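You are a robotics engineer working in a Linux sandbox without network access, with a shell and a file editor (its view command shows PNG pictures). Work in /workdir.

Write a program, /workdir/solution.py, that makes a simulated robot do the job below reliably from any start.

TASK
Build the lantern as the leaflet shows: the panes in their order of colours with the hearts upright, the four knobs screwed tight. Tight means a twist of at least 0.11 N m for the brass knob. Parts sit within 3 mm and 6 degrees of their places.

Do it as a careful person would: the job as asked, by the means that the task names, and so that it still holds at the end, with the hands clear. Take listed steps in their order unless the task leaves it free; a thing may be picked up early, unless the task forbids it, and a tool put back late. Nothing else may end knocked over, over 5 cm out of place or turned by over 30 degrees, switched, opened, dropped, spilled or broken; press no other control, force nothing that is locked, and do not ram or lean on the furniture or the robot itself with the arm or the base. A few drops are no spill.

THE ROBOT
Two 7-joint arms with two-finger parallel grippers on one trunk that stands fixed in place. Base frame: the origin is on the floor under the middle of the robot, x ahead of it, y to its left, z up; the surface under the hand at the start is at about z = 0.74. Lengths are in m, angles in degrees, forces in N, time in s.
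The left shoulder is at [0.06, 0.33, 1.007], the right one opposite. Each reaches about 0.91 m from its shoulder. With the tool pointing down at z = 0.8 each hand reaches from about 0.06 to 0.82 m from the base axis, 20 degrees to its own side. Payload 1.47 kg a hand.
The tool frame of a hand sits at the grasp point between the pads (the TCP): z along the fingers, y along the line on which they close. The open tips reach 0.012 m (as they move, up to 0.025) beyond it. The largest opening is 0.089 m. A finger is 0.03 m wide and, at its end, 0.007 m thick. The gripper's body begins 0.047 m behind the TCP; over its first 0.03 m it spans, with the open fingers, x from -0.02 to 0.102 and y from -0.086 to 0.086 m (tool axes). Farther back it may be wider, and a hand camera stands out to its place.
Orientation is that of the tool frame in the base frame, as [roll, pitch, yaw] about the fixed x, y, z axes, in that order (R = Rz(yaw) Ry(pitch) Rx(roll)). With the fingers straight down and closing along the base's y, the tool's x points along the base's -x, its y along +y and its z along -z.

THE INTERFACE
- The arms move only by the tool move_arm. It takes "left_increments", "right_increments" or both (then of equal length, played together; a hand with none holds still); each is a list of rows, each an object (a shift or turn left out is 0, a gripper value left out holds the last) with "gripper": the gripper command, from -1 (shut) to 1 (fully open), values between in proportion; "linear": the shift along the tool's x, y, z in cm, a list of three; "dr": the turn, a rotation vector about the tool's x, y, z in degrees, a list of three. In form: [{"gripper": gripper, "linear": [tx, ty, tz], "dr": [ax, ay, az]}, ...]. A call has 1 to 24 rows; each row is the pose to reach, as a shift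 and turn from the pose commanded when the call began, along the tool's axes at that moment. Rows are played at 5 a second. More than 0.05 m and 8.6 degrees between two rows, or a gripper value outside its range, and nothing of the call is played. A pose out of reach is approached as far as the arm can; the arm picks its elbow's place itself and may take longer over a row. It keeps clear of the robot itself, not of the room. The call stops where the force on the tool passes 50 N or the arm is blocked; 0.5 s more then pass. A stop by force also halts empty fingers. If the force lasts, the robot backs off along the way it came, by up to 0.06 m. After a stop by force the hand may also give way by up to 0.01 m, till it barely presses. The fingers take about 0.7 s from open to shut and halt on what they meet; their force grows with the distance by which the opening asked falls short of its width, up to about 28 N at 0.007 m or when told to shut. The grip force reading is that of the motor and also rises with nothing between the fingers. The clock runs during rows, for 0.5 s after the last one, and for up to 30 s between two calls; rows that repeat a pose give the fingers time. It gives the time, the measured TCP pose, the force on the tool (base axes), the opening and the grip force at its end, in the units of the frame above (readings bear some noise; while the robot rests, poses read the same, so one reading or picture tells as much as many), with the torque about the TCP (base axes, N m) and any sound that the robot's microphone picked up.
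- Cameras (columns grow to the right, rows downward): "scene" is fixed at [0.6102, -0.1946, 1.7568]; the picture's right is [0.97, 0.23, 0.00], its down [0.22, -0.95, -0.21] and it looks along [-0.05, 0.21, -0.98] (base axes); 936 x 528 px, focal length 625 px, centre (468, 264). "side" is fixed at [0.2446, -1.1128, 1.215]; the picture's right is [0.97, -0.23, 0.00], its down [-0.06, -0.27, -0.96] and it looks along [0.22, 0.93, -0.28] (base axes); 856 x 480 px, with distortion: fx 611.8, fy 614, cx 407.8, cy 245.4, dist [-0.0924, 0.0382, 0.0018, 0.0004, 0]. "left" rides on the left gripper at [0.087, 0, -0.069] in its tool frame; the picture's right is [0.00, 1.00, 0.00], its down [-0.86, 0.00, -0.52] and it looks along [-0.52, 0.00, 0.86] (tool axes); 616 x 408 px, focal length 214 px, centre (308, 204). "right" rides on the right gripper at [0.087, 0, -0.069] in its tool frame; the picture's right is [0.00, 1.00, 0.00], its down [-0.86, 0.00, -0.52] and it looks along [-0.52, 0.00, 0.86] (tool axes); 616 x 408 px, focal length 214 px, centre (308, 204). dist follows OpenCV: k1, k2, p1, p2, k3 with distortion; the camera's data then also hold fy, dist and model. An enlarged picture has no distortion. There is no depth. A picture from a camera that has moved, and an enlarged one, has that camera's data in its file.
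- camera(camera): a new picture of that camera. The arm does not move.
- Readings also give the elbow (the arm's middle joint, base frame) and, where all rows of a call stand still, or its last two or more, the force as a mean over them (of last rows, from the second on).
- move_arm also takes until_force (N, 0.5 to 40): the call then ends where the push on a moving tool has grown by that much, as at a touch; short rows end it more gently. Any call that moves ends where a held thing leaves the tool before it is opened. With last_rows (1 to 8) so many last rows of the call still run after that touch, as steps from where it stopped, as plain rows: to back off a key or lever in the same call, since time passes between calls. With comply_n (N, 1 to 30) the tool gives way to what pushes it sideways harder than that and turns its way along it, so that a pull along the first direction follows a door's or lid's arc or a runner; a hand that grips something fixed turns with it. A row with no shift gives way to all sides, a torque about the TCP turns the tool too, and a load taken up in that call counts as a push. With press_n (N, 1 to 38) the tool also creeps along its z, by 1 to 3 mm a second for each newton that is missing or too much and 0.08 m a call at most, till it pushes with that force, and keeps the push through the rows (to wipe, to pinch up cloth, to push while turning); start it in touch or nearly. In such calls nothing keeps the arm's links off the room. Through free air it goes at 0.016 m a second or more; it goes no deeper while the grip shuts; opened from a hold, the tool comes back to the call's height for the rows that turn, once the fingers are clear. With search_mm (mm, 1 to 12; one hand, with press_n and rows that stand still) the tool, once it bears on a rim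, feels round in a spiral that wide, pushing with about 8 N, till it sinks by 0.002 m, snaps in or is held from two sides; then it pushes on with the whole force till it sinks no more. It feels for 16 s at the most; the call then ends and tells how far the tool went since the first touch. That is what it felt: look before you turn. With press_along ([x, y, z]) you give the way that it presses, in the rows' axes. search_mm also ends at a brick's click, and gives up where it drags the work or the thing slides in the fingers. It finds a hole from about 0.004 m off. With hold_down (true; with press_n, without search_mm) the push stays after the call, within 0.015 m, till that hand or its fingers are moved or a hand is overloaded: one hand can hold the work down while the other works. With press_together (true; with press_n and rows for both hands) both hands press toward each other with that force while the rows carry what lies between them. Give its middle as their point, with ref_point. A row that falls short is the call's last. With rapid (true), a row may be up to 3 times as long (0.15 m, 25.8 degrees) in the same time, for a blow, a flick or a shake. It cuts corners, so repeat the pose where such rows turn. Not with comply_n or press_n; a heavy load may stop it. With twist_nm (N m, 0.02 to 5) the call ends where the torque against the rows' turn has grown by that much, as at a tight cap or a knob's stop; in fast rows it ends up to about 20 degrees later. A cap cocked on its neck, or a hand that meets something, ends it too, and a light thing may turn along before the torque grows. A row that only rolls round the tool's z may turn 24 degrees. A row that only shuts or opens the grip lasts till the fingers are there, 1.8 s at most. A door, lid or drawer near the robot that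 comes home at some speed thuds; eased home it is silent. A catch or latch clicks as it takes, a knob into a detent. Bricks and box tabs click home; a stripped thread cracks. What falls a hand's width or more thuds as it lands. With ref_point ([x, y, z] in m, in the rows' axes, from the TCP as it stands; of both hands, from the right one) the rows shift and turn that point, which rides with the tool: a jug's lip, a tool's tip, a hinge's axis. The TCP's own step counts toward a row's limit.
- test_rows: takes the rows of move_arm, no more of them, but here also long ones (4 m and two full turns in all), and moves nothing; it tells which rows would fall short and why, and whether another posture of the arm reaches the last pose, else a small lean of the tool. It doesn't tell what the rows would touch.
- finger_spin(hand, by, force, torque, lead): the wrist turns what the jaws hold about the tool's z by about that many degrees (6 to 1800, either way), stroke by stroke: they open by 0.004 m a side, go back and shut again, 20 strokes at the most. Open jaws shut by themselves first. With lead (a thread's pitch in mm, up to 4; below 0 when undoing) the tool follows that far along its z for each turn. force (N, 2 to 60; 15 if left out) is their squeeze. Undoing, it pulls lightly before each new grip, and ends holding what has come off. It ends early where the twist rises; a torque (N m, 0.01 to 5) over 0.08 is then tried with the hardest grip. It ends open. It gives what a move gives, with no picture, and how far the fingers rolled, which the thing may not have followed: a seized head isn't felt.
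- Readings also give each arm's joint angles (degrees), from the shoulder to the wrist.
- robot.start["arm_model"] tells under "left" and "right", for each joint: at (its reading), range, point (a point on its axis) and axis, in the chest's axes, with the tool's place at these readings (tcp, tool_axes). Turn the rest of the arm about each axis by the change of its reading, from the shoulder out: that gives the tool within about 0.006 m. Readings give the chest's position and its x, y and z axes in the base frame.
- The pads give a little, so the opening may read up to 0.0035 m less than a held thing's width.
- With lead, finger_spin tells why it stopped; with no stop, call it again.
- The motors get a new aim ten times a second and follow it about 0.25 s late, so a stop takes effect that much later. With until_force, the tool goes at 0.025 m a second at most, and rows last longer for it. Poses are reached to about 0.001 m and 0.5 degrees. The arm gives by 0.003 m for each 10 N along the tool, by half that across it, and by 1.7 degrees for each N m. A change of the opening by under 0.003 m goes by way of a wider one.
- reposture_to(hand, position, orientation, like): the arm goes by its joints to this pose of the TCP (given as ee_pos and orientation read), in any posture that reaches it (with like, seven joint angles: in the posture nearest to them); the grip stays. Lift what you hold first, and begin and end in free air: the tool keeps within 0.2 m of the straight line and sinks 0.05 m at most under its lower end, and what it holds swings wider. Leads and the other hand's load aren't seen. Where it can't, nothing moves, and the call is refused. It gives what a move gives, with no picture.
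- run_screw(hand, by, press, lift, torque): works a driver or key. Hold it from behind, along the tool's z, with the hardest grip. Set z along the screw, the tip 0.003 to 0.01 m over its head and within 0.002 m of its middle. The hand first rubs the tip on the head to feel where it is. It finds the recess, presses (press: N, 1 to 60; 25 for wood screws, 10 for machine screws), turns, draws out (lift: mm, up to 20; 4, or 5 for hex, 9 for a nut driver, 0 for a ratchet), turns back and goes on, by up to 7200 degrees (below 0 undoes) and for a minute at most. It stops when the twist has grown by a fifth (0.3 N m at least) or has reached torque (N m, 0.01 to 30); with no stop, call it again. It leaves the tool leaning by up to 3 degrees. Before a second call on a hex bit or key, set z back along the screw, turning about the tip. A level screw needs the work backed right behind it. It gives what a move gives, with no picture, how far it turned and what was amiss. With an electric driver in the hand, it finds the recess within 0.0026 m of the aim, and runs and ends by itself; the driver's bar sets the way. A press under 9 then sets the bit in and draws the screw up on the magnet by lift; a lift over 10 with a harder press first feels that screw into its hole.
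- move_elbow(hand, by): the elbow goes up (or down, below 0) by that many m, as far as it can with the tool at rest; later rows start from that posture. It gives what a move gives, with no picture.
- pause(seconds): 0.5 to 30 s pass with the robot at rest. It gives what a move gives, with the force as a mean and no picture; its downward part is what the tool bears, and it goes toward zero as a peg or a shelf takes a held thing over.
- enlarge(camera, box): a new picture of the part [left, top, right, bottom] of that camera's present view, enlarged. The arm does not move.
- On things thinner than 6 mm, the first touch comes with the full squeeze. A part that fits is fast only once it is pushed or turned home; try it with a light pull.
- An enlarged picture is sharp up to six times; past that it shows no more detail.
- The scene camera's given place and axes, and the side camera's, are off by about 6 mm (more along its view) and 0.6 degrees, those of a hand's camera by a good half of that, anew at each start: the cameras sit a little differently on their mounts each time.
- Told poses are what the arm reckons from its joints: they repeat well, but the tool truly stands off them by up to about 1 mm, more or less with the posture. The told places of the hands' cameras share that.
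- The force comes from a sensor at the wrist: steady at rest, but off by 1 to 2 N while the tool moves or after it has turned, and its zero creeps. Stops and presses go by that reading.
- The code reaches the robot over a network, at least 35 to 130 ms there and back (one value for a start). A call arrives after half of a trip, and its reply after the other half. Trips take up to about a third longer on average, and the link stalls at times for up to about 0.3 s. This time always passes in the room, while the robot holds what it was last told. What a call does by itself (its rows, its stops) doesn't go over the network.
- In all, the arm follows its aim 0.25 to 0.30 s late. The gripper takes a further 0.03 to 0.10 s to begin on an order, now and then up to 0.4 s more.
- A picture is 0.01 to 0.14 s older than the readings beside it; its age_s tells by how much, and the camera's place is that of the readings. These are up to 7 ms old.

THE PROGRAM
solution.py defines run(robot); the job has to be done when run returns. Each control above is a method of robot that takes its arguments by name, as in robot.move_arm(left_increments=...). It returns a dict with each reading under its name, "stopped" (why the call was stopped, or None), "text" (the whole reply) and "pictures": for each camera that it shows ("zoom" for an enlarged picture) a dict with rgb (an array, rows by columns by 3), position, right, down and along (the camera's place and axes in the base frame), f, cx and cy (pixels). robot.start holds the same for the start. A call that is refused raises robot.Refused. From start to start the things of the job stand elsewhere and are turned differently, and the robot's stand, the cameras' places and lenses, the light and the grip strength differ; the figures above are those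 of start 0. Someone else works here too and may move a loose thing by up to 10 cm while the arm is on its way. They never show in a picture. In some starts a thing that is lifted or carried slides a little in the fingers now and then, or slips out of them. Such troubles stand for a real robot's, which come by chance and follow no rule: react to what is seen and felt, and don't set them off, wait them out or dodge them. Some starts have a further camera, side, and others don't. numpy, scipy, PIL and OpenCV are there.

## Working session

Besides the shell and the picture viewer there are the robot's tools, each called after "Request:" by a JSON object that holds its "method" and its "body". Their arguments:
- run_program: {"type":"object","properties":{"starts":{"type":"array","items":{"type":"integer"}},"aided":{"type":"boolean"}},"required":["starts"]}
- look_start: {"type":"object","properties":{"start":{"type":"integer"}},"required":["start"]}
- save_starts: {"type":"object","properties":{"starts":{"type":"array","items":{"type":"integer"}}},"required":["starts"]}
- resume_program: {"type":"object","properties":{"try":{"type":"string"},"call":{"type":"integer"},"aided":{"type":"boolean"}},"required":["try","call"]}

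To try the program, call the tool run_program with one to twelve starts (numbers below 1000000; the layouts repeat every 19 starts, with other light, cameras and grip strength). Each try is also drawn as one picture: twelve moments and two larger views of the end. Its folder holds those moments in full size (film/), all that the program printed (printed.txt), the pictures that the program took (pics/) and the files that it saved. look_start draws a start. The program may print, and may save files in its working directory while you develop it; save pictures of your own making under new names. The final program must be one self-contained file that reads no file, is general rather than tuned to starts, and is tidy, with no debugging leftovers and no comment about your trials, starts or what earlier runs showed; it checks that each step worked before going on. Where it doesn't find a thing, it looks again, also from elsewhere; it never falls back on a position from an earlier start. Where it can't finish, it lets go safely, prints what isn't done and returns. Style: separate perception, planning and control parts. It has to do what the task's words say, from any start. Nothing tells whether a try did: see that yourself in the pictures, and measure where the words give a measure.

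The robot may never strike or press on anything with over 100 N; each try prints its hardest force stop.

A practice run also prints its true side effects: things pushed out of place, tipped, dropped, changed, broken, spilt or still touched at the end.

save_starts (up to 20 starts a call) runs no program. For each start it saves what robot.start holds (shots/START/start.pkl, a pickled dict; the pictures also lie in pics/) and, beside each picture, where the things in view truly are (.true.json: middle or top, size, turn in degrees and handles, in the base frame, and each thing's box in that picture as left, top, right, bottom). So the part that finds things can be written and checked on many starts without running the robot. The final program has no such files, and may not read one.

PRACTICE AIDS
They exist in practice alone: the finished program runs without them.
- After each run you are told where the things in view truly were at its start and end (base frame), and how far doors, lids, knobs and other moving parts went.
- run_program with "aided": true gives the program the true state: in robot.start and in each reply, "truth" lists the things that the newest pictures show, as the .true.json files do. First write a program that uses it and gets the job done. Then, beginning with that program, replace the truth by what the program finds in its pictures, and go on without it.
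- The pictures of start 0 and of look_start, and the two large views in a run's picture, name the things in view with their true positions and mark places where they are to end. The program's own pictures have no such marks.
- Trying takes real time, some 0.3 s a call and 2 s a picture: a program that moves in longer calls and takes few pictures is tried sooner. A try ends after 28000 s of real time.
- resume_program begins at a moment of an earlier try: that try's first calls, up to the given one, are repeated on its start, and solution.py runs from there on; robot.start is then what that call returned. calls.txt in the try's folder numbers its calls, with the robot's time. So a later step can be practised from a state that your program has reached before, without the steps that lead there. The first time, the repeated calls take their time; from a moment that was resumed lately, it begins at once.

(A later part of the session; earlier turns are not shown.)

```bash
cd /workdir && cat src/40_control* src/50_skills*
```

```text
# ======================================================================================================================
# Control
# ======================================================================================================================

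WIDEST = 0.089
ROWS_PER_CALL = 24
ROW_TURN, ROW_ROLL = 8.0, 22.0
BRISK, STEADY, GENTLE = 0.045, 0.03, 0.01


class Link:
    """The robot's controls, with the newest readings kept."""

    def __init__(self, robot):
        self.robot = robot
        self.readings = robot.start
        if "left_ee_pos" not in self.readings:
            self.call("pause", seconds=0.5)

    def call(self, control, **arguments):
        try:
            reply = getattr(self.robot, control)(**arguments)
        except self.robot.Refused as refusal:
            raise Trouble(f"the robot refused {control}: {refusal}") from refusal
        if "left_ee_pos" in reply:
            self.readings = reply
        return reply


class Hand:
    """One arm with its gripper. Rows count from the commanded pose, so that pose is kept track of as `aim`."""

    def __init__(self, link, side):
        self.link, self.side = link, side
        self.aim = self.pose

    def reading(self, name):
        return self.link.readings[f"{self.side}_{name}"]

    @property
    def pose(self):
        pose = rigid(self.reading("ee_pos"))
        pose[:3, :3] = Rotation.from_euler("xyz", self.reading("orientation"), degrees=True).as_matrix()
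        return pose

    @property
    def opening(self):
        return self.reading("grip_width")

    @property
    def force(self):
        return np.array(self.reading("wrist_force"))

    @property
    def twist(self):
        return self.reading("wrist_torque")[2]

    @property
    def elbow_swing(self):
        return abs(self.reading("joint angles")[2])

    @property
    def roll(self):
        return HANDEDNESS[self.side] * self.reading("joint angles")[6]

    def play(self, poses, opening=None, **options):
        """Play poses as rows. Returns why the robot stopped early, or None."""
        for first in range(0, len(poses), ROWS_PER_CALL):
            batch = poses[first:first + ROWS_PER_CALL]
            steps = [inverse(self.aim) @ pose for pose in batch]
            rows = [{"linear": (100 * step[:3, 3]).tolist(), "dr": turn_of(step).tolist()} for step in steps]
            if opening is not None:
                rows[0]["gripper"] = float(np.clip(2 * opening / WIDEST - 1, -1, 1))
            stopped = self.link.call("move_arm", **{f"{self.side}_increments": rows}, **options)["stopped"]
            if stopped and "on the row's line" in stopped:
                self.aim = nearest_on_path([self.aim] + batch, self.pose)
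            elif stopped or "press_n" in options or np.linalg.norm((self.pose - batch[-1])[:3, 3]) > 6 * MM:
                self.aim = self.pose
            else:
                self.aim = batch[-1]
            if stopped:
                return stopped
        return None

    def go(self, *stations, step=BRISK, rest=0, opening=None, **options):
        """Move in straight lines through the stations, rolling the way round that the wrist allows."""
        poses, start = [], self.aim
        facing = azimuth(self.side, start[:3, 3]) + self.roll
        yaw = facing + wrap(yaw_of(start) - facing)
        for station in stations:
            roll = wrap(yaw_of(station) - yaw)
            twist = yaw + roll - azimuth(self.side, station[:3, 3])
            if abs(twist) > 180 and (abs(roll) > 10 or apart(start, station) > 0.03):
                roll -= math.copysign(360, twist)
            poses += straight_path(start, station, roll, step)
            start, yaw = station, yaw + roll
        stopped = self.play(poses + [start] * rest, opening, **options)
        if rest and not stopped:
            self.aim = blend(self.aim, self.pose, 0.3 + 0.6 * ramp(apart(self.aim, self.pose), 0.4 * MM, 1.2 * MM))
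        return stopped

    def settle_at(self, pose, point=(0, 0, 0), tolerance=0.5 * MM):
        """Come to rest at a pose, correcting till that point of the tool is within the tolerance, seen from above."""
        for _ in range(3):
            stopped = self.go(pose, step=GENTLE, rest=3, until_force=7)
            if stopped or np.linalg.norm((apply(self.pose, point) - apply(pose, point))[:2]) < tolerance:
                break
        return stopped

    def feel_toward(self, pose, force, step):
        """Move toward a pose till something pushes back with that force. Returns whether it did."""
        before = self.force
        return bool(self.go(pose, step=step, until_force=force)) or self.force[2] - before[2] > force

    def roll_by(self, angle, rest=0, **options):
        """Turn clockwise about the tool's upright axis. Returns why the robot stopped early, or None."""
        start = self.aim
        shares = [*eased(abs(angle) / ROW_ROLL), *[1.0] * rest]
        stopped = self.play([start @ rigid(turn=(0, 0, share * angle)) for share in shares], **options)
        if stopped:
            self.go(tool_down(start[:3, 3], yaw_of(self.aim)), step=GENTLE)
        return stopped

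    def grip(self, opening):
        self.play([self.aim], opening)
        return self.opening

    def swing_to(self, pose):
        """Go by the joints to a pose high over the table, ending with the elbow straight up."""
        angles = Rotation.from_matrix(pose[:3, :3]).as_euler("xyz", degrees=True)
        try:
            self.link.call("reposture_to", hand=self.side, position=pose[:3, 3].tolist(),
                           orientation=angles.tolist(), like=plain_posture(self.side, pose))
            self.link.call("pause", seconds=0.5)
            self.aim = self.pose
        except Trouble:
            self.go(pose)


def blend(first, second, share):
    change = inverse(first) @ second
    return first @ rigid(share * change[:3, 3], share * turn_of(change))


def eased(count):
    """Shares of a way, for rows at most 1 / count long that start and end softly."""
    ramp = [0.35, 0.7] if count > 1.5 else []
    lengths = np.array(ramp + [1.0] * max(math.ceil(count - 2 * sum(ramp)), 0 if ramp else 1) + ramp[::-1])
    return np.cumsum(lengths) / lengths.sum()


def straight_path(start, end, roll, step):
    """Poses for the rows from start to end, with that much roll about the vertical."""
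    way, yaw, lean = end[:3, 3] - start[:3, 3], yaw_of(start), lean_of(start)
    leaning = lean_of(end) - lean
    only_rolls = np.linalg.norm(way) < 1e-6 and np.linalg.norm(leaning) < 1e-4
    turn_rows = (abs(roll) + np.linalg.norm(leaning)) / (ROW_ROLL if only_rolls else ROW_TURN)
    return [moved(tool_down(start[:3, 3] + share * way, yaw + share * roll), turn=lean + share * leaning)
            for share in eased(max(np.linalg.norm(way) / step, turn_rows))]


def nearest_on_path(poses, pose):
    """The pose on a chain of rows whose position is nearest to that of the given one."""
    options = []
    for start, end in zip(poses, poses[1:]):
        way = end[:3, 3] - start[:3, 3]
        share = np.clip((pose[:3, 3] - start[:3, 3]) @ way / max(way @ way, 1e-12), 0, 1)
        options.append(blend(start, end, share))
    return min(options, key=lambda option: np.linalg.norm((option - pose)[:3, 3]))
# ======================================================================================================================
# Control: looking, picking, carrying and setting down
# ======================================================================================================================

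# A held thing: its shape, its pose in the tool frame as last seen and as gripped, the grasp and where it was taken.
Load = namedtuple("Load", "shape in_tool gripped grasp origin")

LEANS = (0, 10, -10, 20, -20, 30, -30)
HOPS = [(0, 0), *circle((0, 0), 1.3 * MM, 6)]


class Lost(Trouble):
    """A part is not where it was believed to be."""


class Slipped(Lost):
    """The held part has left the fingers."""


class Worker:
    """The robot at its bench. One hand works; the other waits beside the robot or steadies the lantern."""

    def __init__(self, robot):
        self.link, self.bench = Link(robot), Bench()
        self.hands = {side: Hand(self.link, side) for side in SIDES}
        self.cameras = {side: HandCamera(self.link, hand) for side, hand in self.hands.items()}
        self.scene = SceneCamera(self.link)
        self.side = self.helper = self.load = None

    @property
    def hand(self):
        return self.hands[self.side]

    @property
    def camera(self):
        return self.cameras[self.side]

    @property
    def readiness(self):
        return {side: (hand.roll, 0 if side == self.side else 2) for side, hand in self.hands.items()}

    def side_for(self, thing):
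        """The hand with which to look at a thing."""
        return min(SIDES, key=lambda side: (side == self.helper, np.linalg.norm(thing.middle - SHOULDERS[side])
                                            - 0.15 * (side == self.side)))

    # Moving about

    def hang(self, tool):
        """How far the fingertips, the camera or the load, with room for it to slide, reach under the TCP."""
        things = hand_at(tool, 20 * MM)
        if self.load:
            things.append(Thing(self.load.shape, raised(tool @ self.load.in_tool, -15 * MM)))
        return tool[2, 3] - lowest_of(things)

    def lofty(self, pose):
        """A pose over the given one from which the arm may swing by its joints."""
        pose = tool_down((*pose[:2, 3], max(pose[2, 3], 0.99)), yaw_of(pose))
        return within_reach(self.side, pose, 50 * MM)

    def withdraw(self):
        if self.side:
            self.travel(self.lofty(self.hand.aim), rest=0)
            self.hand.swing_to(parking_pose(self.side))
            self.side = None

    def park(self):
        self.withdraw()
        self.side, self.helper = self.helper, None
        self.withdraw()

    def travel(self, goal, side=None, opening=None, rest=2):
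        """Bring a hand, the working one if none is named, over everything to the goal."""
        if side not in (None, self.side):
            self.withdraw()
            self.side = side
            self.hand.swing_to(self.lofty(goal))
        elif not self.load and self.hand.elbow_swing > 45 and apart(self.hand.aim, goal) > 0.1 and rest:
            self.travel(self.lofty(self.hand.aim), rest=0)
            self.hand.swing_to(self.lofty(goal))
        start = self.hand.aim
        route = plan_route(self.bench, self.side, start, goal, max(self.hang(start), self.hang(goal)))
        self.expect_free(self.hand.go(*route, step=STEADY if self.load else BRISK, rest=rest, opening=opening))

    def expect_free(self, stopped):
        self.check_load()
        if stopped:
            raise Trouble(f"the {self.side} hand was stopped: {stopped}")

    def check_load(self, doubt=False):
        """Raise Slipped if the held thing has left the fingers."""
        if self.load and (doubt or "left the tool" in (self.link.readings.get("stopped") or "")
                          or self.hand.opening < self.load.grasp.width - PAD_GIVE):
            self.hand.play([self.hand.aim] * 5, 0.0)
            if self.hand.opening < PANE_THICKNESS - PAD_GIVE:
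                shape, self.load = self.load.shape, None
                raise Slipped(f"the {shape.name} slipped out of the fingers")

    def rise(self):
        """Straight up, till the hand and its load are over everything."""
        aim = self.hand.aim
        z = max(aim[2, 3], self.bench.skyline + self.hang(aim))
        self.travel(within_reach(self.side, at_height(aim, z)))

    def steady(self, side, pose):
        """Rest that hand's fingertips on the lantern, and leave them there."""
        self.park()
        self.travel(raised(pose, 14 * MM), side, 0.0)
        hand = self.hand
        if not hand.feel_toward(raised(pose, -6 * MM), 4, 1.5 * MM) or hand.pose[2, 3] > pose[2, 3] + 6 * MM:
            raise Lost("the steadying hand didn't find the roof frame")
        unloaded = hand.force[2]
        for _ in range(6):
            if hand.force[2] - unloaded < 4:
                hand.play([raised(hand.aim, -1.2 * MM)] * 3)
        self.side, self.helper = None, side

    # Looking

    def overviews(self):
        """Views of the table: the scene camera's, then the hands' from two places each."""
        self.park()
        yield self.scene.view()
        for side, y in itertools.product(SIDES, (0.28, 0.04)):
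            sign = HANDEDNESS[side]
            self.travel(tool_down((0.52, sign * y, 1.0), sign * 125), side, 0.0)
            yield self.camera.view()

    def viewpoints(self, side, thing, yaw):
        """Two tool poses that show the thing well from different sides, the first about 40 degrees off that yaw."""
        others, rated = self.bench.things(but=[thing]), []
        obstacles = boxes_of(others + self.helping_hand)
        for turn, back in itertools.product(range(-160, 181, 20), (0, 60 * MM)):
            pose = tool_down((thing.middle[0] - back, thing.middle[1], self.bench.skyline + 30 * MM), yaw + turn)
            pose = within_reach(side, pose)
            roll = wrist_roll(side, pose)
            if abs(roll) < MOST_ROLL and room_for_hand(pose, 50 * MM, obstacles) > 12 * MM:
                seen = Outline(self.cameras[side].foreseen(pose, 40 * MM), thing, others).share_seen
                detour = abs(roll - self.hands[side].roll) + abs(roll - wrap(yaw - azimuth(side, pose[:3, 3])))
                rated.append((3 * (1 - seen) + abs(abs(turn) - 40) / 40 + detour / 300 + 5 * back, pose))
        poses = [pose for _, pose in sorted(rated, key=lambda option: option[0])]
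        return poses[:1] + [pose for pose in poses if abs(wrap(yaw_of(pose) - yaw_of(poses[0]))) > 70][:1]

    @property
    def helping_hand(self):
        return hand_at(self.hands[self.helper].pose, 0.0) if self.helper else []

    def beside(self, tool):
        """A tool pose near the given one at which a wide load leaves the lantern in sight."""
        bench, obstacles = self.bench, boxes_of(self.bench.things())

        def merit(pose):
            held, view = Thing(self.load.shape, pose @ self.load.in_tool), self.camera.foreseen(pose, self.hand.opening)
            room = min(room_for_hand(pose, self.hand.opening, obstacles), gap_between(boxes_of([held]), obstacles))
            seen = sum(Outline(view, part, [held, *bench.lantern]).share_seen
                       for part in bench.lantern if part.shape in (BASE, POST))
            return room > 8 * MM, seen

        return max((within_reach(self.side, moved(tool, 0.1 * toward(yaw))) for yaw in range(0, 360, 20)), key=merit)

    def locate(self, thing, side, yaw, opening):
        """Look at a loose part from near by and correct its pose. Returns a view that showed it."""
        bench, views, found = self.bench, [], None
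        for pose in self.viewpoints(side, thing, yaw):
            if not found:
                self.travel(pose, side, opening)
                views.append(self.camera.view([thing], 25 * MM))
                if thing.support and thing.stands and len(views) == 1:
                    found = refind(views[0], thing, bench.things(but=[thing]), 18 * MM)
        found = found or views and pin_down(views, thing, bench.things(but=[thing, *bench.holders]))
        if not found or any(other.shape is thing.shape and np.linalg.norm(other.middle - found.middle) < 10 * MM
                            for other in bench.things(but=[thing])):
            bench.loose.remove(thing)
            bench.phantoms.append(thing)
            raise Lost(f"the {thing.shape.name} is not where it was seen")
        thing.pose, thing.support = found.pose, found.support
        return views[-1]

    def track_lantern(self, view, others=()):
        """Correct the lantern's place by the view. Returns its parts as seen, with the view's own error in height."""
        bench = self.bench
        seen = fit_lantern(view, bench.lantern, [*bench.things(but=bench.lantern), *self.helping_hand, *others])
        if not seen:
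            raise Lost("the lantern is not where it was seen")
        bench.lantern = on_table(seen)
        return seen

    def look_at_lantern(self):
        view = self.camera.view(self.bench.lantern, 8 * MM)
        return view, self.track_lantern(view)

    def look_at_load(self, also=()):
        """Find out how the load truly sits in the fingers. Returns the view, which also shows those things, and it."""
        tool = self.hand.pose
        gripped = Thing(self.load.shape, tool @ self.load.gripped)
        span = [gripped.carried(upright(0, 0, z * MM)) for z in (8, -25)]
        view = self.camera.view([*span, *also], 6 * MM)
        held = fit_in_hand(view, gripped, tool, self.bench.things())
        self.check_load(doubt=held.support < LIKELY)
        self.load = self.load._replace(in_tool=inverse(tool) @ held.pose)
        return view, held

    # Picking and setting down

    def take(self, thing, plan):
        """Pick a loose part up; plan(thing) gives the transfer. Returns the transfer that was begun."""
        transfer = plan(thing)
        views = [self.locate(thing, transfer.side, yaw_of(transfer.pick), transfer.grasp.opening)] if thing.stands else []
        transfer = plan(thing)
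        if transfer is None:
            raise Trouble(f"the {thing.shape.name} can't be taken as planned")
        clear = thing.corners[:, 2].max() + 12 * MM + self.hang(transfer.pick)
        over = within_reach(transfer.side, at_height(transfer.pick, clear), 0)
        self.travel(over, transfer.side, transfer.grasp.opening)

        others, thing.support = self.bench.things(but=[thing]), 0.0
        views, spreads = [*views, self.camera.view([thing], 8 * MM)], resting(thing.shape, 0.5 * MM, 1.0)
        if thing.shape is POST and thing.stands:
            seen = with_grooves(views, thing, others, spreads)
        else:
            seen = fit(views, [thing], spreads, others)[0]
        if support(views[-1], seen, others) < (LIKELY if thing.stands else LIKELY / 2):
            raise Trouble(f"the {thing.shape.name} has moved")
        held_at = apply(transfer.pick, (0, 0, 10 * MM))
        motion = seen.pose @ inverse(thing.pose)
        turn, thing.pose = yaw_of(motion), seen.pose
        if abs(turn) > 20:
            raise Trouble(f"the {thing.shape.name} is turned otherwise than it seemed")
        pick = moved(transfer.pick, (apply(motion, held_at) - held_at) * (1, 1, 0), (0, 0, turn))
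        self.close_on(pick, transfer.grasp)

        self.bench.loose.remove(thing)
        origin = pick @ inverse(transfer.grasp.pose)
        in_tool = inverse(at_height(pick, self.hand.pose[2, 3])) @ origin
        self.load = Load(thing.shape, in_tool, in_tool, transfer.grasp, origin)
        if self.hand.go(within_reach(self.side, raised(pick, 26 * MM), 0), step=5 * MM, until_force=4.5):
            self.check_load()
            self.hand.go(pick, step=5 * MM)
            self.let_go()
            raise Lost(f"the {thing.shape.name} doesn't come free")
        self.check_load()
        return transfer

    def close_on(self, pick, grasp):
        """Go down to the pose with open fingers and shut them; open and come back up if that doesn't feel right."""
        hand, over = self.hand, within_reach(self.side, at_height(pick, self.hand.aim[2, 3]), 0)
        self.expect_free(hand.settle_at(over))
        if hand.feel_toward(pick, 6, 5 * MM) and hand.pose[2, 3] > pick[2, 3] + 2 * MM:
            hand.go(over, step=GENTLE)
            raise Lost("the fingers met something on their way down")
        hand.go(hand.aim, opening=0.0, rest=2)
        if abs(hand.opening - grasp.width) > 3.5 * MM:
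            width = hand.opening
            hand.grip(max(grasp.opening, width + 6 * MM))
            hand.go(over, step=GENTLE)
            raise Lost(f"the fingers shut to {width / MM:.0f} mm instead of {grasp.width / MM:.0f}")

    def tool_for(self, pose):
        """The tool pose that puts the load at that pose."""
        return pose @ inverse(self.load.in_tool)

    @property
    def load_pose(self):
        return self.hand.pose @ self.load.in_tool

    def lower_onto(self, z):
        """Let the load down till it bears. Returns how far over that height its foot has come to rest."""
        hand = self.hand
        for short, step in ((6 * MM, 5 * MM), (-3 * MM, 1.5 * MM)):
            way = self.load_pose[2, 3] - z - short
            touched = way > 0 and hand.feel_toward(raised(hand.aim, -way), 4, step)
            self.check_load()
            if touched:
                break
        return self.load_pose[2, 3] - z

    def let_go(self):
        opening, self.load = self.load.grasp.opening if self.load else self.hand.opening + 10 * MM, None
        self.hand.grip(opening)
        self.rise()

    def set_down(self, pose):
        """Leave the load at that pose on the table or in its holder, where it is a loose part again."""
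        self.travel(within_reach(self.side, self.tool_for(at_height(pose, self.bench.skyline))))
        self.look_at_load()
        for hop in HOPS:
            stopped = self.hand.settle_at(within_reach(self.side, self.tool_for(moved(pose, (*hop, 26 * MM))), 0))
            self.check_load()
            if not stopped and self.lower_onto(pose[2, 3]) < 8 * MM:
                break
            self.look_at_load()
            if self.load_pose[2, 3] < pose[2, 3] + 8 * MM:
                break
        thing = Thing(self.load.shape, pose)
        self.bench.loose.append(thing.flipped() if thing.shape is POST and tilt_of(pose) > 90 else thing)
        self.let_go()

    def put_aside(self, thing, side, kept_clear=()):
        """Move a loose part to a free place near by where that hand reaches it, standing it up if it can be."""
        def plan(thing):
            return plan_transfer(self.bench, thing, goals, 30 * MM, self.readiness, LEANS)

        for room in np.array([45, 30, 15]) * MM + np.linalg.norm(thing.shape.corners[0, :2]):
            places = handy_places(free_places(self.bench, thing, room, kept_clear), [side], thing.middle)
            for goals in resting_poses(thing, places, side):
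                if plan(thing):
                    transfer = self.take(thing, plan)
                    return self.set_down(transfer.place @ inverse(transfer.grasp.pose))
        raise Trouble(f"there is no way to move the {thing.shape.name}")

    def free_hand(self):
        """Put the load back, or let go of whatever the fingers hold."""
        if self.load:
            self.set_down(self.load.origin)
        elif self.side:
            self.let_go()
```

```bash
cd /workdir && cat src/55_fitting*; cat dev/log.py; cat mkresume.py
```

```text
# ======================================================================================================================
# Control: fitting the parts together
# ======================================================================================================================

TOUCH = 2.2
SIDE_STEPS = np.array([0, 0.6, -0.6, 1.2, -1.2, 1.8, -1.8]) * MM
PANE_SLANT = 4.5
THREAD_PITCH, KNOB_MOUTH = 0.8 * MM, 2 * MM
KNOB_TRAVEL = ROD_TOP - KNOB_MOUTH - THREAD_PITCH - BASE_FLOOR - POST_HEIGHT - ROOF_THICKNESS
SEATING_TWIST, LEAST_TWIST, AIMED_TWIST, TIGHTENING_STEP = 0.1, 0.135, 0.18, 8


def advances(worker, start, end, leading=(0, 0, 0)):
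    """Bring the tool from start to end, with that point of the load leading. Comes back if it meets something."""
    hand = worker.hand
    worker.expect_free(hand.settle_at(start, apply(worker.load.in_tool, leading), 0.4 * MM))
    blocked = hand.feel_toward(end, TOUCH, 1.1 * MM)
    worker.check_load()
    if blocked:
        worker.expect_free(hand.go(start, step=GENTLE))
    return not blocked


def seat(worker, goal):
    """Let a load that has entered down to its place."""
    for _ in range(3):
        if worker.lower_onto(goal[2, 3]) < worker.load.grasp.drop + 4 * MM:
            return
        worker.expect_free(worker.hand.go(raised(worker.hand.aim, 2 * MM), step=GENTLE, rest=1))
        worker.look_at_load()
    raise Trouble(f"the {worker.load.shape.name} sticks on its way down")


def thread_on(worker, slot, goal):
    """A post or the roof frame onto the rods, or the tea light into its ring."""
    for hop in HOPS:
        mouth = worker.tool_for(moved(goal, (*hop, slot.entry)))
        if advances(worker, raised(mouth, 2.5 * MM), raised(mouth, -min(4.5 * MM, 0.6 * slot.entry))):
            return seat(worker, goal)
    raise Trouble(f"the {slot.name} doesn't go in")


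def slide_in(worker, goal, near, far):
    """A pane into the grooves whose bottoms end at those two points, one lower corner after the other.

    Slanted in its own plane, the pane has to meet only one groove at a time, and has play along its width.
    """
    along = unit((near - far) * (1, 1, 0))
    across = np.cross((0, 0, 1), along)
    way = np.sign(goal[:3, 0] @ along)
    corner = np.array([way * PANE_WIDTH / 2, 0, 0])

    def tool_at(point, swing=0.0, slant=PANE_SLANT):
        """The slanted pane with its low corner at the point and its other end swung aside by that much."""
        level = upright(*point, bearing(way * along) - math.degrees(swing / PANE_WIDTH))
        return worker.tool_for(level @ rigid(turn=(0, way * slant, 0)) @ rigid(-corner))

    up, drop = np.array([0, 0, MM]), PANE_WIDTH * math.sin(math.radians(PANE_SLANT)) / MM
    for offset in SIDE_STEPS:
        mouth = near + offset * across - 2.5 * MM * along
        if advances(worker, tool_at(mouth + 2.5 * up), tool_at(mouth - 3.5 * up), corner):
            break
    else:
        raise Trouble("the pane's first corner doesn't find its groove")
    centred = mouth + along * (((near + far) / 2 - mouth) @ along + PANE_WIDTH / 2)
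    for push, swing in [*itertools.product([0.5 * MM], SIDE_STEPS[:3]), *itertools.product([2.5 * MM], SIDE_STEPS)]:
        inside = centred + push * along - drop * up
        if advances(worker, tool_at(inside + 2.3 * up, swing), tool_at(inside - 3.5 * up - 0.5 * MM * along, swing), -corner):
            break
    else:
        raise Trouble("the pane's second corner doesn't find its groove")
    level = tool_at(inside - 14 * up - 0.7 * MM * along, swing, 0.0)
    worker.expect_free(worker.hand.go(level, step=4 * MM, until_force=8))
    seat(worker, goal)


def push_square(worker, post):
    """Push a post that has turned on its rod square again, with the sides of the fingers against its face."""
    touching = plan_squaring(worker.bench, worker.side, post)
    inward = unit((post.pose - touching)[:3, 3] * (1, 1, 0))
    start = moved(touching, -8 * MM * inward)
    worker.travel(raised(start, 25 * MM), opening=5 * MM)
    if not worker.hand.settle_at(start):
        worker.hand.go(moved(touching, 2 * MM * inward), step=1.5 * MM, rest=1, until_force=6)
    worker.hand.go(at_height(start, worker.hand.aim[2, 3]), step=GENTLE)
    worker.rise()


def set_on_rod(worker, slot, goal):
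    """Rest the knob's mouth on its rod."""
    hand, top = worker.hand, goal[2, 3] + slot.entry
    for hop in HOPS:
        start = worker.tool_for(moved(goal, (*hop, slot.entry + 2 * MM)))
        worker.expect_free(hand.settle_at(start))
        touched = hand.feel_toward(raised(start, -7.5 * MM), TOUCH, 1.2 * MM)
        worker.check_load()
        if touched and worker.load_pose[2, 3] < top - 0.4 * KNOB_MOUTH:
            return
        worker.expect_free(hand.go(start, step=GENTLE))
    raise Trouble("the knob doesn't go onto its rod")


def thread_catches(hand):
    """Give the knob on its rod a first turn and try it with a light pull. If it comes off, it ends clear of the rod."""
    resting_at = hand.pose[2, 3]
    hand.play([at_height(hand.aim, resting_at - 1.5 * MM)])
    hand.roll_by(hand.roll + MOST_ROLL, twist_nm=SEATING_TWIST)
    turned = at_height(hand.aim, resting_at - THREAD_PITCH)
    hand.play([turned] * 4)
    slack = min(hand.force[2], 1.0)
    for pull in (2 * MM, 5 * MM):
        hand.play([raised(turned, pull / 2)] + [raised(turned, pull)] * 3)
        if slack - hand.force[2] > 1.5:
            hand.play([raised(turned, pull / 2), turned])
            return True
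    return False


def take_new_hold(worker, opening, hold):
    """Open, roll back as far as the wrist goes, centre on the knob and shut. Returns twists read without a load.

    hold() gives the tool pose on the knob for the lantern's present place.
    """
    hand = worker.hand
    hand.grip(opening)
    idle = [hand.twist]
    worker.expect_free(hand.roll_by(hand.roll - MOST_ROLL, rest=2))
    idle.append(hand.twist)
    worker.look_at_lantern()
    if apart(hand.pose, hold()) > 0.7 * MM:
        worker.expect_free(hand.go(moved(hand.aim, (hold() - hand.pose)[:3, 3]), step=GENTLE))
    if abs(hand.grip(0.0) - KNOB_WIDTH) > 3.5 * MM:
        raise Lost("the fingers have lost the knob")
    return idle


def screw_tight(worker, opening, hold):
    """Turn the held knob down in long strokes, then in small steps till several readings together show it tight."""
    hand, idle, seated = worker.hand, [], False
    for _ in range(14):
        idle += take_new_hold(worker, opening, hold)
        if not seated and not hand.roll_by(hand.roll + MOST_ROLL, twist_nm=SEATING_TWIST):
            seated = hand.twist - np.mean(idle) > 0.7 * SEATING_TWIST
            continue
        twists, seated = [], True
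        while seated and hand.roll > TIGHTENING_STEP - MOST_ROLL:
            worker.expect_free(hand.roll_by(TIGHTENING_STEP, rest=1))
            twists.append(hand.twist - np.mean(idle))
            if len(twists) >= 4 and np.mean(twists[-3:]) > AIMED_TWIST or len(twists) >= 16 and np.mean(twists[-8:]) > LEAST_TWIST:
                return
            seated = len(twists) < 4 or np.mean(twists[-4:]) > 0.4 * SEATING_TWIST
    raise Trouble("the knob turns without getting tight")
import pickle, time, traceback, os
np.set_printoptions(precision=1,suppress=True,linewidth=200)
_LOG=open('log.txt','w'); _G={'n':0,'calls':0,'views':{}}
def L(*a):
    w=_G.get('w'); print('%4.0f #%d'%(w.link.readings['time'] if w else 0,_G['calls']),*a,file=_LOG,flush=True)
def P6(p): return '[%.1f %.1f %.1f|%.1f %.1f %.1f]'%(*(p[:3,3]*1000),*lean_of(p)[:2],yaw_of(p))
def D6(p): return '[%.2f %.2f %.2f|%.2f %.2f %.2f]'%(*(p[:3,3]*1000),*turn_of(p))
def TH(t): return 'None' if t is None else '%s %s %.2f'%(t.shape.name,P6(t.pose),t.support)
def hook(owner,name,after=None,before=None):
    f=owner[name] if isinstance(owner,dict) else getattr(owner,name)
    def g(*a,**k):
        if before: before(*a,**k)
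        r=f(*a,**k)
        if after: after(r,*a,**k)
        return r
    owner.__setitem__(name,g) if isinstance(owner,dict) else setattr(owner,name,g)
def _call(r,link,control,**k):
    _G['calls']+=1
    if r.get('truth') and r.get('pictures'): _G['truth']=r['truth']
    t=r.get('text','')
    for word in('thud','crack','click'):
        if word in t: L('SOUND',word)
    if r.get('stopped') and 'as much as was asked' not in r['stopped']: L('STOP',r['stopped'][:150])
def _view(v,cam,*a,**k):
    n=_G['n']=_G['n']+1; name='v%03d'%n; v.cache['name']=name
    cv2.imwrite(name+'.png',v.rgb[...,::-1]); w=_G['w']; h=getattr(cam,'hand',None)
    _G['views'][name]=dict(picture={k:v.picture[k] for k in('f','cx','cy')},pose=v.pose,white=v.white,tool=h and h.pose,opening=h and h.opening,side=h and h.side,truth=_G.get('truth'),
        things=[(t.shape.name,t.pose) for t in w.bench.things()],nl=len(w.bench.lantern),table=w.bench.table,load=w.load and (w.load.shape.name,w.load.in_tool))
    pickle.dump(_G['views'],open('views.pkl','wb'))
def _state(job,*a,**k):
    w,b=job.worker,job.bench; pk=lambda t:t and (t.shape.name,t.pose)
    pickle.dump(dict(side=w.side,aims={s:h.aim for s,h in w.hands.items()},cams={s:(c.mount,c.white,c.seat) for s,c in w.cameras.items()},scene=w.scene.mount,table=b.table,leaflet=pk(b.leaflet),base=pk(b.base),
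        holders=[pk(t) for t in b.holders],loose=[pk(t) for t in b.loose],built={k:pk(t) for k,t in b.built.items()},helper=w.helper,job=dict(tight=set(job.tight))),open('state%d.pkl'%_G['calls'],'wb'))
    L('=====',*[getattr(x,'name',getattr(x,'__name__','')) for x in a])
VN=lambda v:v.cache.get('name')
hook(Worker,'__init__',lambda r,w,*a:_G.update(w=w))
hook(Link,'call',_call); hook(HandCamera,'view',_view); hook(SceneCamera,'view',_view); hook(Job,'persist',None,_state)
_ti=Trouble.__init__
Trouble.__init__=lambda s,*a:(_ti(s,*a),L('TROUBLE',*a))[0]
_g=globals()
hook(_g,'calibrate',lambda r,*a:L('calib',D6(r[0]),TH(r[1])))
hook(_g,'refind',lambda r,v,t,*a:L('refind',VN(v),TH(r),'' if r is None else (r.pose-t.pose)[:3,3]*1000))
hook(_g,'fit_lantern',lambda r,v,l,*a:L('lantern',VN(v),r and D6(inverse(l[0].pose)@r[0].pose),r and ' '.join('%.2f'%t.support for t in r)))
hook(_g,'fit_in_hand',lambda r,v,g,tool,*a:L('inhand',VN(v),'d',(inverse(tool)@(r.pose-g.pose))[:3,3]*1000,turn_of(inverse(tool)@r.pose@inverse(g.pose)@tool),'%.2f'%r.support))
hook(_g,'find_grooves',lambda r,v,l,p,*a:L('grooves',*[apply(inverse(p),x)*1000 for x in r]))
hook(_g,'plan_base_slide',lambda r,b:L('slide',P6(r.goal),[t.shape.name for t in r.in_the_way]))
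def _roll(r,h,a,**k):
    if 'twist_nm' in k: L('roll',bool(r),'%.0f -> j7 %.0f j3 %.0f'%(a,h.roll,h.elbow_swing),h.pose[:3,3]*1000,'F',h.force,'tw',h.twist); _G.setdefault('tw',[]).append('|')
    elif a==TIGHTENING_STEP: _G.setdefault('tw',[]).append(round(h.twist*100))
hook(Hand,'roll_by',_roll)
hook(_g,'take_new_hold',lambda r,*a:(_G.setdefault('idle',[]).extend(r),_G.setdefault('tw',[]).append('/')))
hook(Job,'take_stock',lambda r,j,*a:L('stock','; '.join('%s %.0f %.0f %.2f'%(t.shape.name[:5],*(t.pose[:2,3]*1000),t.support) for t in j.bench.loose)))
hook(Hand,'feel_toward',lambda r,h,p,f,s:L('  feel',r,'off',(h.pose-p)[:3,3]*1000,'F',h.force,'w %.1f'%(h.opening*1000)))
hook(Hand,'settle_at',lambda r,h,p,pt=(0,0,0),*a:L('  settle',(apply(h.pose,pt)-apply(p,pt))*1000))
hook(Worker,'take',lambda r,w,t,*a:L('took',r.side,TH(t),'cost %.1f w %.1f j3 %.0f'%(r.cost,w.hand.opening*1000,w.hand.elbow_swing)))
hook(_g,'screw_tight',lambda r,w,*a:L('twists',*_G.pop('tw'),'idle %.1f'%(100*np.mean(_G.pop('idle'))),'helper',w.hands[w.helper].force))
hook(_g,'thread_catches',lambda r,h:L('catches',r,'F',h.force))
def _sits(r,v,part,others,felt):
    s=fit([v],[part],resting(part.shape,2*MM,1.0),others)[0]; L('sits',r,VN(v),(s.middle-part.middle)*1000,'%.2f'%s.support)
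hook(_g,'sits_in_place',_sits)
def _true_turn(p): return [wrap(t['yaw']-b['yaw'],90) for t in _G.get('truth') or [] if t['name']=='grooved post' and np.hypot(*(t['centre'][:2]-p.pose[:2,3]))<.01 for b in _G['truth'] if b['name']=='lantern base']
hook(_g,'post_turn',lambda r,v,p,o:L('post_turn',VN(v),'%.1f'%r,_true_turn(p)))
hook(_g,'pin_down',lambda r,vs,t,o:L('pin_down',*map(VN,vs),TH(t),'->',TH(r),r and 'tilt %.0f'%tilt_of(r.pose)))
hook(Job,'seek',lambda r,j,s,v:L('seek',r,VN(v),*[TH(t) for t in j.bench.loose if t.shape is s]))
hook(Worker,'steady',lambda r,w,s,p:L('steady',s,P6(p),(w.hands[s].pose-p)[:3,3]*1000,'F',w.hands[s].force))
hook(Worker,'set_down',lambda r,w,p:L('set_down',P6(p)))
hook(_g,'push_square',lambda r,w,p:L('pushed',TH(p)))
_build=Job.build
def _b(job):
    try: _build(job)
    except Trouble: raise
    except Exception: L(traceback.format_exc()); print(traceback.format_exc()[-600:]); raise
Job.build=_b
"""mkresume.py RUN CALL [RUN CALL ...] -> dev/resume.py ; the state is chosen by the start's time"""
import sys,pickle,base64,glob,os
S={}
for run,call in zip(sys.argv[1::2],sys.argv[2::2]):
    s=pickle.load(open(f'runs/{run}/state{call}.pkl','rb')); s['call']=int(call)
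    if run.startswith('010'):
        M=pickle.load(open('/tmp/M.pkl','rb'))[run]; s['cams']={k:(M[k],*v[1:]) for k,v in s['cams'].items()}
    t=[float(l.split()[1]) for l in open(f'runs/{run}/calls.txt') if l.split()[0]==call][0]; S[t]=s
open('dev/resume.py','w').write('''import base64
_S=pickle.loads(base64.b64decode(%r))
def _resume(job):
    w,b=job.worker,job.bench; s=_S[min(_S,key=lambda t:abs(t-w.link.readings['time']+1))]; _G['calls']+=s['call']
    ALL={x.name:x for x in [BASE,POST,ROOF,KNOB,LIGHT,LEAFLET,STAND,RACK,REST,*PANES.values()]}; up=lambda t:t and Thing(ALL[t[0]],t[1],1.)
    w.side=s['side']; w.helper=s.get('helper'); w.scene.mount=s['scene']; b.table=s['table']; b.leaflet=up(s['leaflet']); b.base=up(s['base'])
    b.holders=[up(t) for t in s['holders']]; b.loose=[up(t) for t in s['loose']]; b.built={k:up(t) for k,t in s['built'].items()}
    for k in SIDES: w.hands[k].aim=s['aims'][k]; c=w.cameras[k]; c.mount,c.white,c.seat=s['cams'][k]
    for k,v in s.get('job',{}).items(): setattr(job,k,v)
Job.prepare=_resume
'''%base64.b64encode(pickle.dumps(S)))
```

```bash
cd /workdir && cat src/60_job*
```

```text
# ======================================================================================================================
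# The job
# ======================================================================================================================

class Job:
    def __init__(self, robot):
        self.worker = Worker(robot)
        self.bench, self.steps = self.worker.bench, leaflet_steps()
        self.tight = set()

    def missing(self, shape):
        return sum(slot.shape is shape and slot.name not in self.bench.built for slot in self.steps)

    # Getting to know the table

    def get_ready(self):
        """Find the base, learn the cameras' mounts from it, and find everything else."""
        worker, bench = self.worker, self.bench
        overviews = worker.overviews()
        view = next(overviews)
        sighting = find_base_roughly(view, table_places(table_outline(view), 5 * MM), 5 * MM, 15 * MM)
        elsewhere = (find_base_roughly(other, level_grid(*WORK_AREA, 6 * MM), 6 * MM, 5 * MM) for other in overviews)
        found = sighting or next(filter(None, elsewhere), None)
        if not found:
            raise Trouble("the base was not found")
        bench.base = Thing(BASE, upright(*found.pose[:2, 3], TABLE_Z, wrap(yaw_of(found.pose), 90)))
        for side in reversed(SIDES):
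            self.calibrate_hand(side)
        if sighting and apart(sighting.pose, bench.base.pose) < 40 * MM:
            change, _ = calibrate([view], [sighting], SceneCamera.MOUNT_SPREADS, bench.base, 0.3 * MM)
            worker.scene.mount, view = worker.scene.mount @ change, view.remounted(change)
        bench.table = table_outline(view)
        bench.leaflet = find_leaflet(view, bench.table)
        self.take_stock(view)

    def calibrate_hand(self, side):
        worker, bench, camera = self.worker, self.bench, self.worker.cameras[side]
        views, sightings = [], []
        for roll in HANDEDNESS[side] * np.array([125, 5, -115]):
            outward = azimuth(side, bench.base.pose[:3, 3])
            position = at_height(moved(bench.base.pose, -45 * MM * toward(outward)), bench.skyline + 45 * MM)[:3, 3]
            worker.travel(within_reach(side, tool_down(position, outward + roll), 15 * MM), side, WIDEST, rest=3)
            if camera.white is None:
                camera.white = camera.view().white
            doubt = 15 * MM if sightings else 40 * MM
            view = camera.view([bench.base], doubt)
            sighting = find_base_roughly(view, places_near(bench.base.pose, doubt, 3 * MM), 3 * MM, 5 * MM)
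            if not sighting:
                raise Lost("the base is not where it was seen")
            sighting = turned_like(sighting, bench.base.pose)
            bench.base = Thing(BASE, upright(*sighting.pose[:2, 3], TABLE_Z, yaw_of(sighting.pose)))
            views.append(view)
            sightings.append(sighting)
        change, base = calibrate(views, sightings, HandCamera.MOUNT_SPREADS, bench.base, 10 * MM)
        if base.support < SURE:
            raise Trouble(f"the views of the {side} camera don't agree")
        camera.mount, bench.base = camera.mount @ change, base

    def take_stock(self, view):
        """Find all loose parts, and the holders under them, in a view of the whole table."""
        bench = self.bench
        bench.loose = []

        def find(shape, step, count):
            places = table_places(bench.table, step, [thing for thing in (bench.leaflet, bench.base) if thing])
            return find_standing(view, shape, places, step, bench.things(but=bench.holders), count)[:count]

        def hold(holder):
            bench.holders = [thing for thing in bench.holders if thing.shape is not holder.shape] + [holder]

        if self.missing(ROOF):
            for roof in find(ROOF, 5 * MM, 1):
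                bench.loose.append(roof)
                hold(Thing(REST, at_height(roof.pose, TABLE_Z)))
        stands = find(FULL_STAND, 4 * MM, 1) if self.missing(POST) == 4 else []
        if stands:
            hold(Thing(STAND, at_height(stands[0].pose, TABLE_Z)))
            bench.loose += [Thing(POST, stands[0].pose @ upright(*peg, POST.foot), stands[0].support)
                            for peg in rectangle(PEG_OFFSET, PEG_OFFSET)]
        for shape in (POST, *PANES.values(), KNOB, LIGHT)[len(stands):]:
            if self.missing(shape):
                bench.loose += find(shape, 3 * MM, self.missing(shape))
        panes = [thing for thing in bench.loose if thing.shape in PANES.values()]
        if len(panes) == 4:
            hold(rack_under(panes))
        for thing in bench.loose:
            thing.pose = at_height(thing.pose, TABLE_Z + thing.shape.foot)

    def survey(self, sought):
        """Find everything anew. A part of the sought shape is looked for in any pose, from elsewhere too if need be."""
        bench, overviews = self.bench, self.worker.overviews()
        view = next(overviews)
        bench.lantern = find_lantern(view, bench.lantern, table_places(bench.table, 5 * MM))
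        self.take_stock(view)
        if sought and self.missing(sought):
            any(self.seek(sought, overview) for overview in itertools.chain([view], overviews))

    def seek(self, shape, view):
        """Complete the stock of one shape with parts that may have fallen. Returns whether it is complete."""
        bench, count = self.bench, self.missing(shape)
        found = [thing for thing in bench.loose if thing.shape is shape]
        bench.loose = [thing for thing in bench.loose if thing.shape is not shape]
        ruled_out = [thing for thing in [*bench.built.values(), *bench.phantoms] if thing.shape is shape]

        def new(things):
            return [thing for thing in things if all(np.linalg.norm(thing.middle - other.middle) > 15 * MM
                                                     for other in ruled_out)]

        plain = [thing for thing in new(found) if thing.support > 0.85]
        if len(plain) < count:
            others = [*bench.built.values(), *plain]
            found += find_tumbled(view, shape, table_places(bench.table, 4 * MM), 4 * MM, TABLE_Z + 10 * MM, others, 24)
            for roof in (part for part in others if part.shape is ROOF):
                found += find_tumbled(view, shape, places_near(roof.pose, BASE_HALF, 4 * MM), 4 * MM,
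                                      roof.pose[2, 3] + ROOF_THICKNESS, others, 6)
        found = distinct(plain + sorted(new(found), key=lambda thing: -thing.support), LIKELY, 20 * MM)[:count]
        bench.loose += [thing if thing in plain else Thing(shape, thing.pose) for thing in found]
        return len(found) == count

    def bring_base_near(self):
        """Slide the base by its ring to where both hands reach its rods."""
        worker, bench = self.worker, self.bench
        for _ in range(4):
            slide = plan_base_slide(bench)
            if np.allclose(slide.goal, bench.base.pose):
                return
            if not slide.in_the_way:
                break
            thing = slide.in_the_way[0]
            worker.put_aside(thing, "left" if thing.shape is LIGHT else "right", [slide.swept])
        transfer = plan_transfer(bench, bench.base, like_poses(BASE, bench.base.pose), 0.1, worker.readiness)
        if transfer is None:
            return
        over = within_reach(transfer.side, at_height(transfer.pick, bench.skyline + 25 * MM))
        worker.travel(over, transfer.side, transfer.grasp.opening)
        hold = inverse(bench.base.pose) @ transfer.pick
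        worker.look_at_lantern()
        worker.expect_free(worker.hand.go(raised(bench.base.pose @ hold, 20 * MM), step=STEADY))
        worker.close_on(bench.base.pose @ hold, transfer.grasp)
        worker.hand.go(slide.goal @ hold, step=5 * MM, until_force=8)
        bench.base = Thing(BASE, at_height(worker.hand.aim @ inverse(hold), TABLE_Z))
        worker.hand.grip(transfer.grasp.opening)
        worker.rise()
        worker.look_at_lantern()
        if apart(bench.base.pose, slide.goal) > 10 * MM:
            raise Trouble("the base didn't slide all the way")

    # The leaflet's steps

    def fetch(self, slot):
        """Pick up a part for the slot. Returns the transfer, or None if the part turns out to be in its place.

        A part that has fallen, or that no hand can bring from where it is, is first moved to a handier place.
        """
        worker, bench, place = self.worker, self.bench, self.bench.place_of(slot)
        small = slot.shape in (KNOB, LIGHT)
        side = max(SIDES, key=lambda side: min(reach_margin(side, tool_down(place[:3, 3] + (0, 0, 0.06), 0)), 5 * MM)
                   + MM * (side == ("left" if slot.shape in (POST, LIGHT) else "right")))

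        def plan(thing):
            if thing.stands or not (small or slot.shape is POST):
                return plan_transfer(bench, thing, like_poses(slot.shape, place), slot.entry + SIGHTING_GAP,
                                     worker.readiness, (0,) if small else LEANS, None if small else bench.base.middle)
            return None

        for _ in range(4):
            parts = [thing for thing in bench.loose if thing.shape is slot.shape]
            if not parts:
                raise Lost(f"no {slot.shape.name} is in sight")
            for thing in parts:
                if not thing.support:
                    looking = worker.side_for(thing)
                    worker.locate(thing, looking, azimuth(looking, thing.middle) + HANDEDNESS[looking] * 100, WIDEST)
                if thing.stands and np.linalg.norm((thing.pose - self.expected(slot).pose)[:3, 3]) < 2.5 * MM:
                    bench.loose.remove(thing)
                    return None
            parts = [thing for thing in parts if not thing.stands] or parts
            rated = [(transfer.cost, thing) for thing, transfer in zip(parts, map(plan, parts)) if transfer]
            if rated:
                return worker.take(min(rated, key=lambda option: option[0])[1], plan)
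            worker.put_aside(parts[0], side)
        raise Trouble(f"no hand can bring the {slot.name} to its place")

    def expected(self, slot):
        """The slot's part as it should be by now: a knob stands higher till it is tight."""
        loose = slot.shape is KNOB and slot.name not in self.tight
        return Thing(slot.shape, raised(self.bench.place_of(slot), KNOB_TRAVEL * loose))

    def sight(self, slot, in_base):
        """Hold the load over its place and see both in one picture. Returns the view, the lantern and the load."""
        worker, bench = self.worker, self.bench
        goal = bench.base.pose @ in_base
        over = at_height(goal, max(goal[2, 3] + slot.entry + SIGHTING_GAP, TABLE_Z + ROD_TOP + 10 * MM))
        if slot.shape in PANES.values():
            over = moved(over, 14 * MM * over[:3, 1] * np.sign(over[:3, 1] @ (SHOULDERS[worker.side] - over[:3, 3])))
        tool = within_reach(worker.side, worker.tool_for(over))
        worker.travel(worker.beside(tool) if slot.shape is ROOF or worker.load.grasp.drop else tool, rest=3)
        view, held = worker.look_at_load(bench.lantern)
        if held.pose[2, 3] < over[2, 3] - 6 * MM:
            worker.expect_free(worker.hand.go(raised(worker.hand.aim, over[2, 3] - held.pose[2, 3]), step=GENTLE, rest=3))
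            view, held = worker.look_at_load(bench.lantern)
        return view, worker.track_lantern(view, [held]), held

    def put_in(self, slot, transfer):
        """Fit the held part into its slot."""
        worker, bench, place = self.worker, self.bench, transfer.place
        if slot.shape is KNOB:
            place = tool_down(place[:3, 3], azimuth(worker.side, place[:3, 3]) + MOST_ROLL)
        in_base = inverse(bench.base.pose) @ place @ inverse(transfer.grasp.pose)
        for _ in range(3):
            view, lantern, held = self.sight(slot, in_base)
            goal = lantern[0].pose @ in_base
            try:
                if slot.shape is KNOB:
                    return self.start_knob(slot, goal)
                if slot.shape in PANES.values():
                    return slide_in(worker, goal, *find_grooves(view, lantern, goal, [held]))
                return thread_on(worker, slot, goal)
            except Trouble as trouble:
                if not worker.load:
                    raise
                print(f"Trying again: {trouble}.")
        raise Trouble(f"the {slot.name} doesn't fit as it is held")

    def start_knob(self, slot, goal):
        """Once its thread may have caught, the knob counts as a part of the lantern and is never lifted."""
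        worker = self.worker
        set_on_rod(worker, slot, goal)
        load, worker.load = worker.load, None
        self.bench.built[slot.name] = self.expected(slot)
        if not thread_catches(worker.hand):
            del self.bench.built[slot.name]
            worker.load = load
            worker.check_load()
            raise Trouble("the knob's thread hasn't caught")

    def install(self, slot):
        felt = True
        if slot.name not in self.bench.built:
            transfer = self.fetch(slot)
            try:
                if transfer:
                    self.put_in(slot, transfer)
            except Slipped:
                felt = False
                if apart(self.worker.hand.pose, self.bench.place_of(slot)) > 40 * MM:
                    raise
            self.bench.built[slot.name] = self.expected(slot)
            self.worker.let_go()
        self.inspect(slot, felt)

    def inspect(self, slot, felt=True):
        """See that the part sits in its place, looking from up to three sides."""
        worker, bench = self.worker, self.bench

        def sits():
            view = worker.camera.view(bench.lantern, 8 * MM)
            try:
                lantern = worker.track_lantern(view)
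            except Lost:
                return False
            part = lantern[1 + list(bench.built).index(slot.name)]
            return sits_in_place(view, part, [thing for thing in lantern if thing is not part] + worker.helping_hand, felt)

        if worker.side and felt and sits():
            return
        side = worker.side_for(bench.base)
        for pose in worker.viewpoints(side, bench.built[slot.name], yaw_of(worker.hands[side].aim)):
            worker.travel(pose, side, 50 * MM)
            if sits():
                return
        del bench.built[slot.name]
        self.tight.discard(slot.name)
        raise Lost(f"the {slot.name} doesn't sit in its place")

    def square_posts(self):
        """A pane on its way in can turn a post on its rod: look from above, and push such posts square."""
        worker, bench = self.worker, self.bench
        side = worker.side_for(bench.base)
        for _ in range(6):
            outward = azimuth(side, bench.base.middle)
            yaw = outward + math.copysign(120, worker.hands[side].roll)
            yaw -= wrap(yaw - yaw_of(bench.base.pose), 90)
            over = tool_down((*(bench.base.middle - 60 * MM * toward(yaw))[:2], bench.skyline + 30 * MM), yaw)
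            worker.travel(within_reach(side, over), side, 5 * MM, rest=3)
            view, lantern = worker.look_at_lantern()
            turns = [(abs(post_turn(view, post, [part for part in lantern if part is not post])), post)
                     for post in lantern if post.shape is POST]
            turn, post = max(turns, key=lambda option: option[0])
            if turn < 3.7:
                return
            push_square(worker, post)
        if turn > 6:
            raise Trouble("a post stays turned on its rod")

    def tighten(self, slot):
        """Screw a knob tight with the hand on its side, while the other hand keeps the lantern from turning."""
        worker, bench = self.worker, self.bench
        if slot.name not in bench.built:
            self.install(slot)
        side, helper = SIDES if slot.pose[1, 3] > 0 else reversed(SIDES)
        if worker.helper != helper:
            knobs = [self.expected(other) for other in self.steps
                     if other.shape is KNOB and other.pose[1, 3] * slot.pose[1, 3] > 0]
            worker.steady(helper, plan_steadying(bench, helper, knobs))
        grasp = grasps_of(KNOB, (0,))[0]

        def hold():
            position = apply(bench.place_of(slot), grasp.pose[:3, 3]) + (0, 0, MM)
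            return tool_down(position, azimuth(side, position) + MOST_ROLL - 8)

        worker.travel(within_reach(side, raised(hold(), 42 * MM)), side, grasp.opening)
        self.inspect(slot)
        worker.travel(within_reach(side, raised(hold(), 42 * MM)), side, grasp.opening, rest=0)
        worker.close_on(hold(), grasp)
        screw_tight(worker, grasp.opening, hold)
        self.tight.add(slot.name)
        bench.built[slot.name] = self.expected(slot)
        worker.let_go()
        self.inspect(slot)

    # The whole

    def persist(self, step, *slots, tries=8):
        """Do a step. After a trouble, free the hand, look around if something is amiss, and do the step again."""
        bench, lost = self.bench, False
        for attempt in range(tries):
            try:
                if attempt:
                    self.worker.free_hand()
                    if (lost or attempt > 1) and bench.table is not None:
                        self.survey(slots[0].shape if slots else None)
                    if slots and slots[0].shape in PANES.values():
                        self.square_posts()
                    lost = False
                step(*slots)
                bench.phantoms = []
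                return
            except Trouble as trouble:
                print(f"Trouble: {trouble}.")
                lost = lost or isinstance(trouble, Lost)
                if attempt == tries - 1:
                    raise

    def prepare(self):
        for side, hand in self.worker.hands.items():
            hand.swing_to(parking_pose(side))
        self.persist(self.get_ready)
        self.persist(self.bring_base_near)

    def build(self):
        self.prepare()
        for slot in self.steps:
            if slot.name not in self.bench.built:
                if slot.shape is ROOF:
                    self.persist(self.square_posts, tries=3)
                self.persist(self.install, slot)
        for slot in sorted((slot for slot in self.steps if slot.shape is KNOB), key=lambda slot: slot.pose[1, 3] < 0):
            self.persist(self.tighten, slot)

    def finish(self):
        """Let go safely, take the hands away and tell what isn't done."""
        worker = self.worker
        for action in (worker.free_hand, worker.free_hand, worker.park, worker.park):
            try:
                action()
            except Trouble as trouble:
                print(f"Trouble: {trouble}.")
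        undone = [f"the {slot.name} is not in place" for slot in self.steps if slot.name not in self.bench.built]
        undone += [f"the {name} is not tight" for name, part in self.bench.built.items()
                   if part.shape is KNOB and name not in self.tight]
        print(f"Not done: {', '.join(undone)}." if undone else "The lantern is built and its four knobs are tight.")


def run(robot):
    job = Job(robot)
    try:
        job.build()
    except Exception as error:
        print(f"Giving up: {error!r}")
    job.finish()
```

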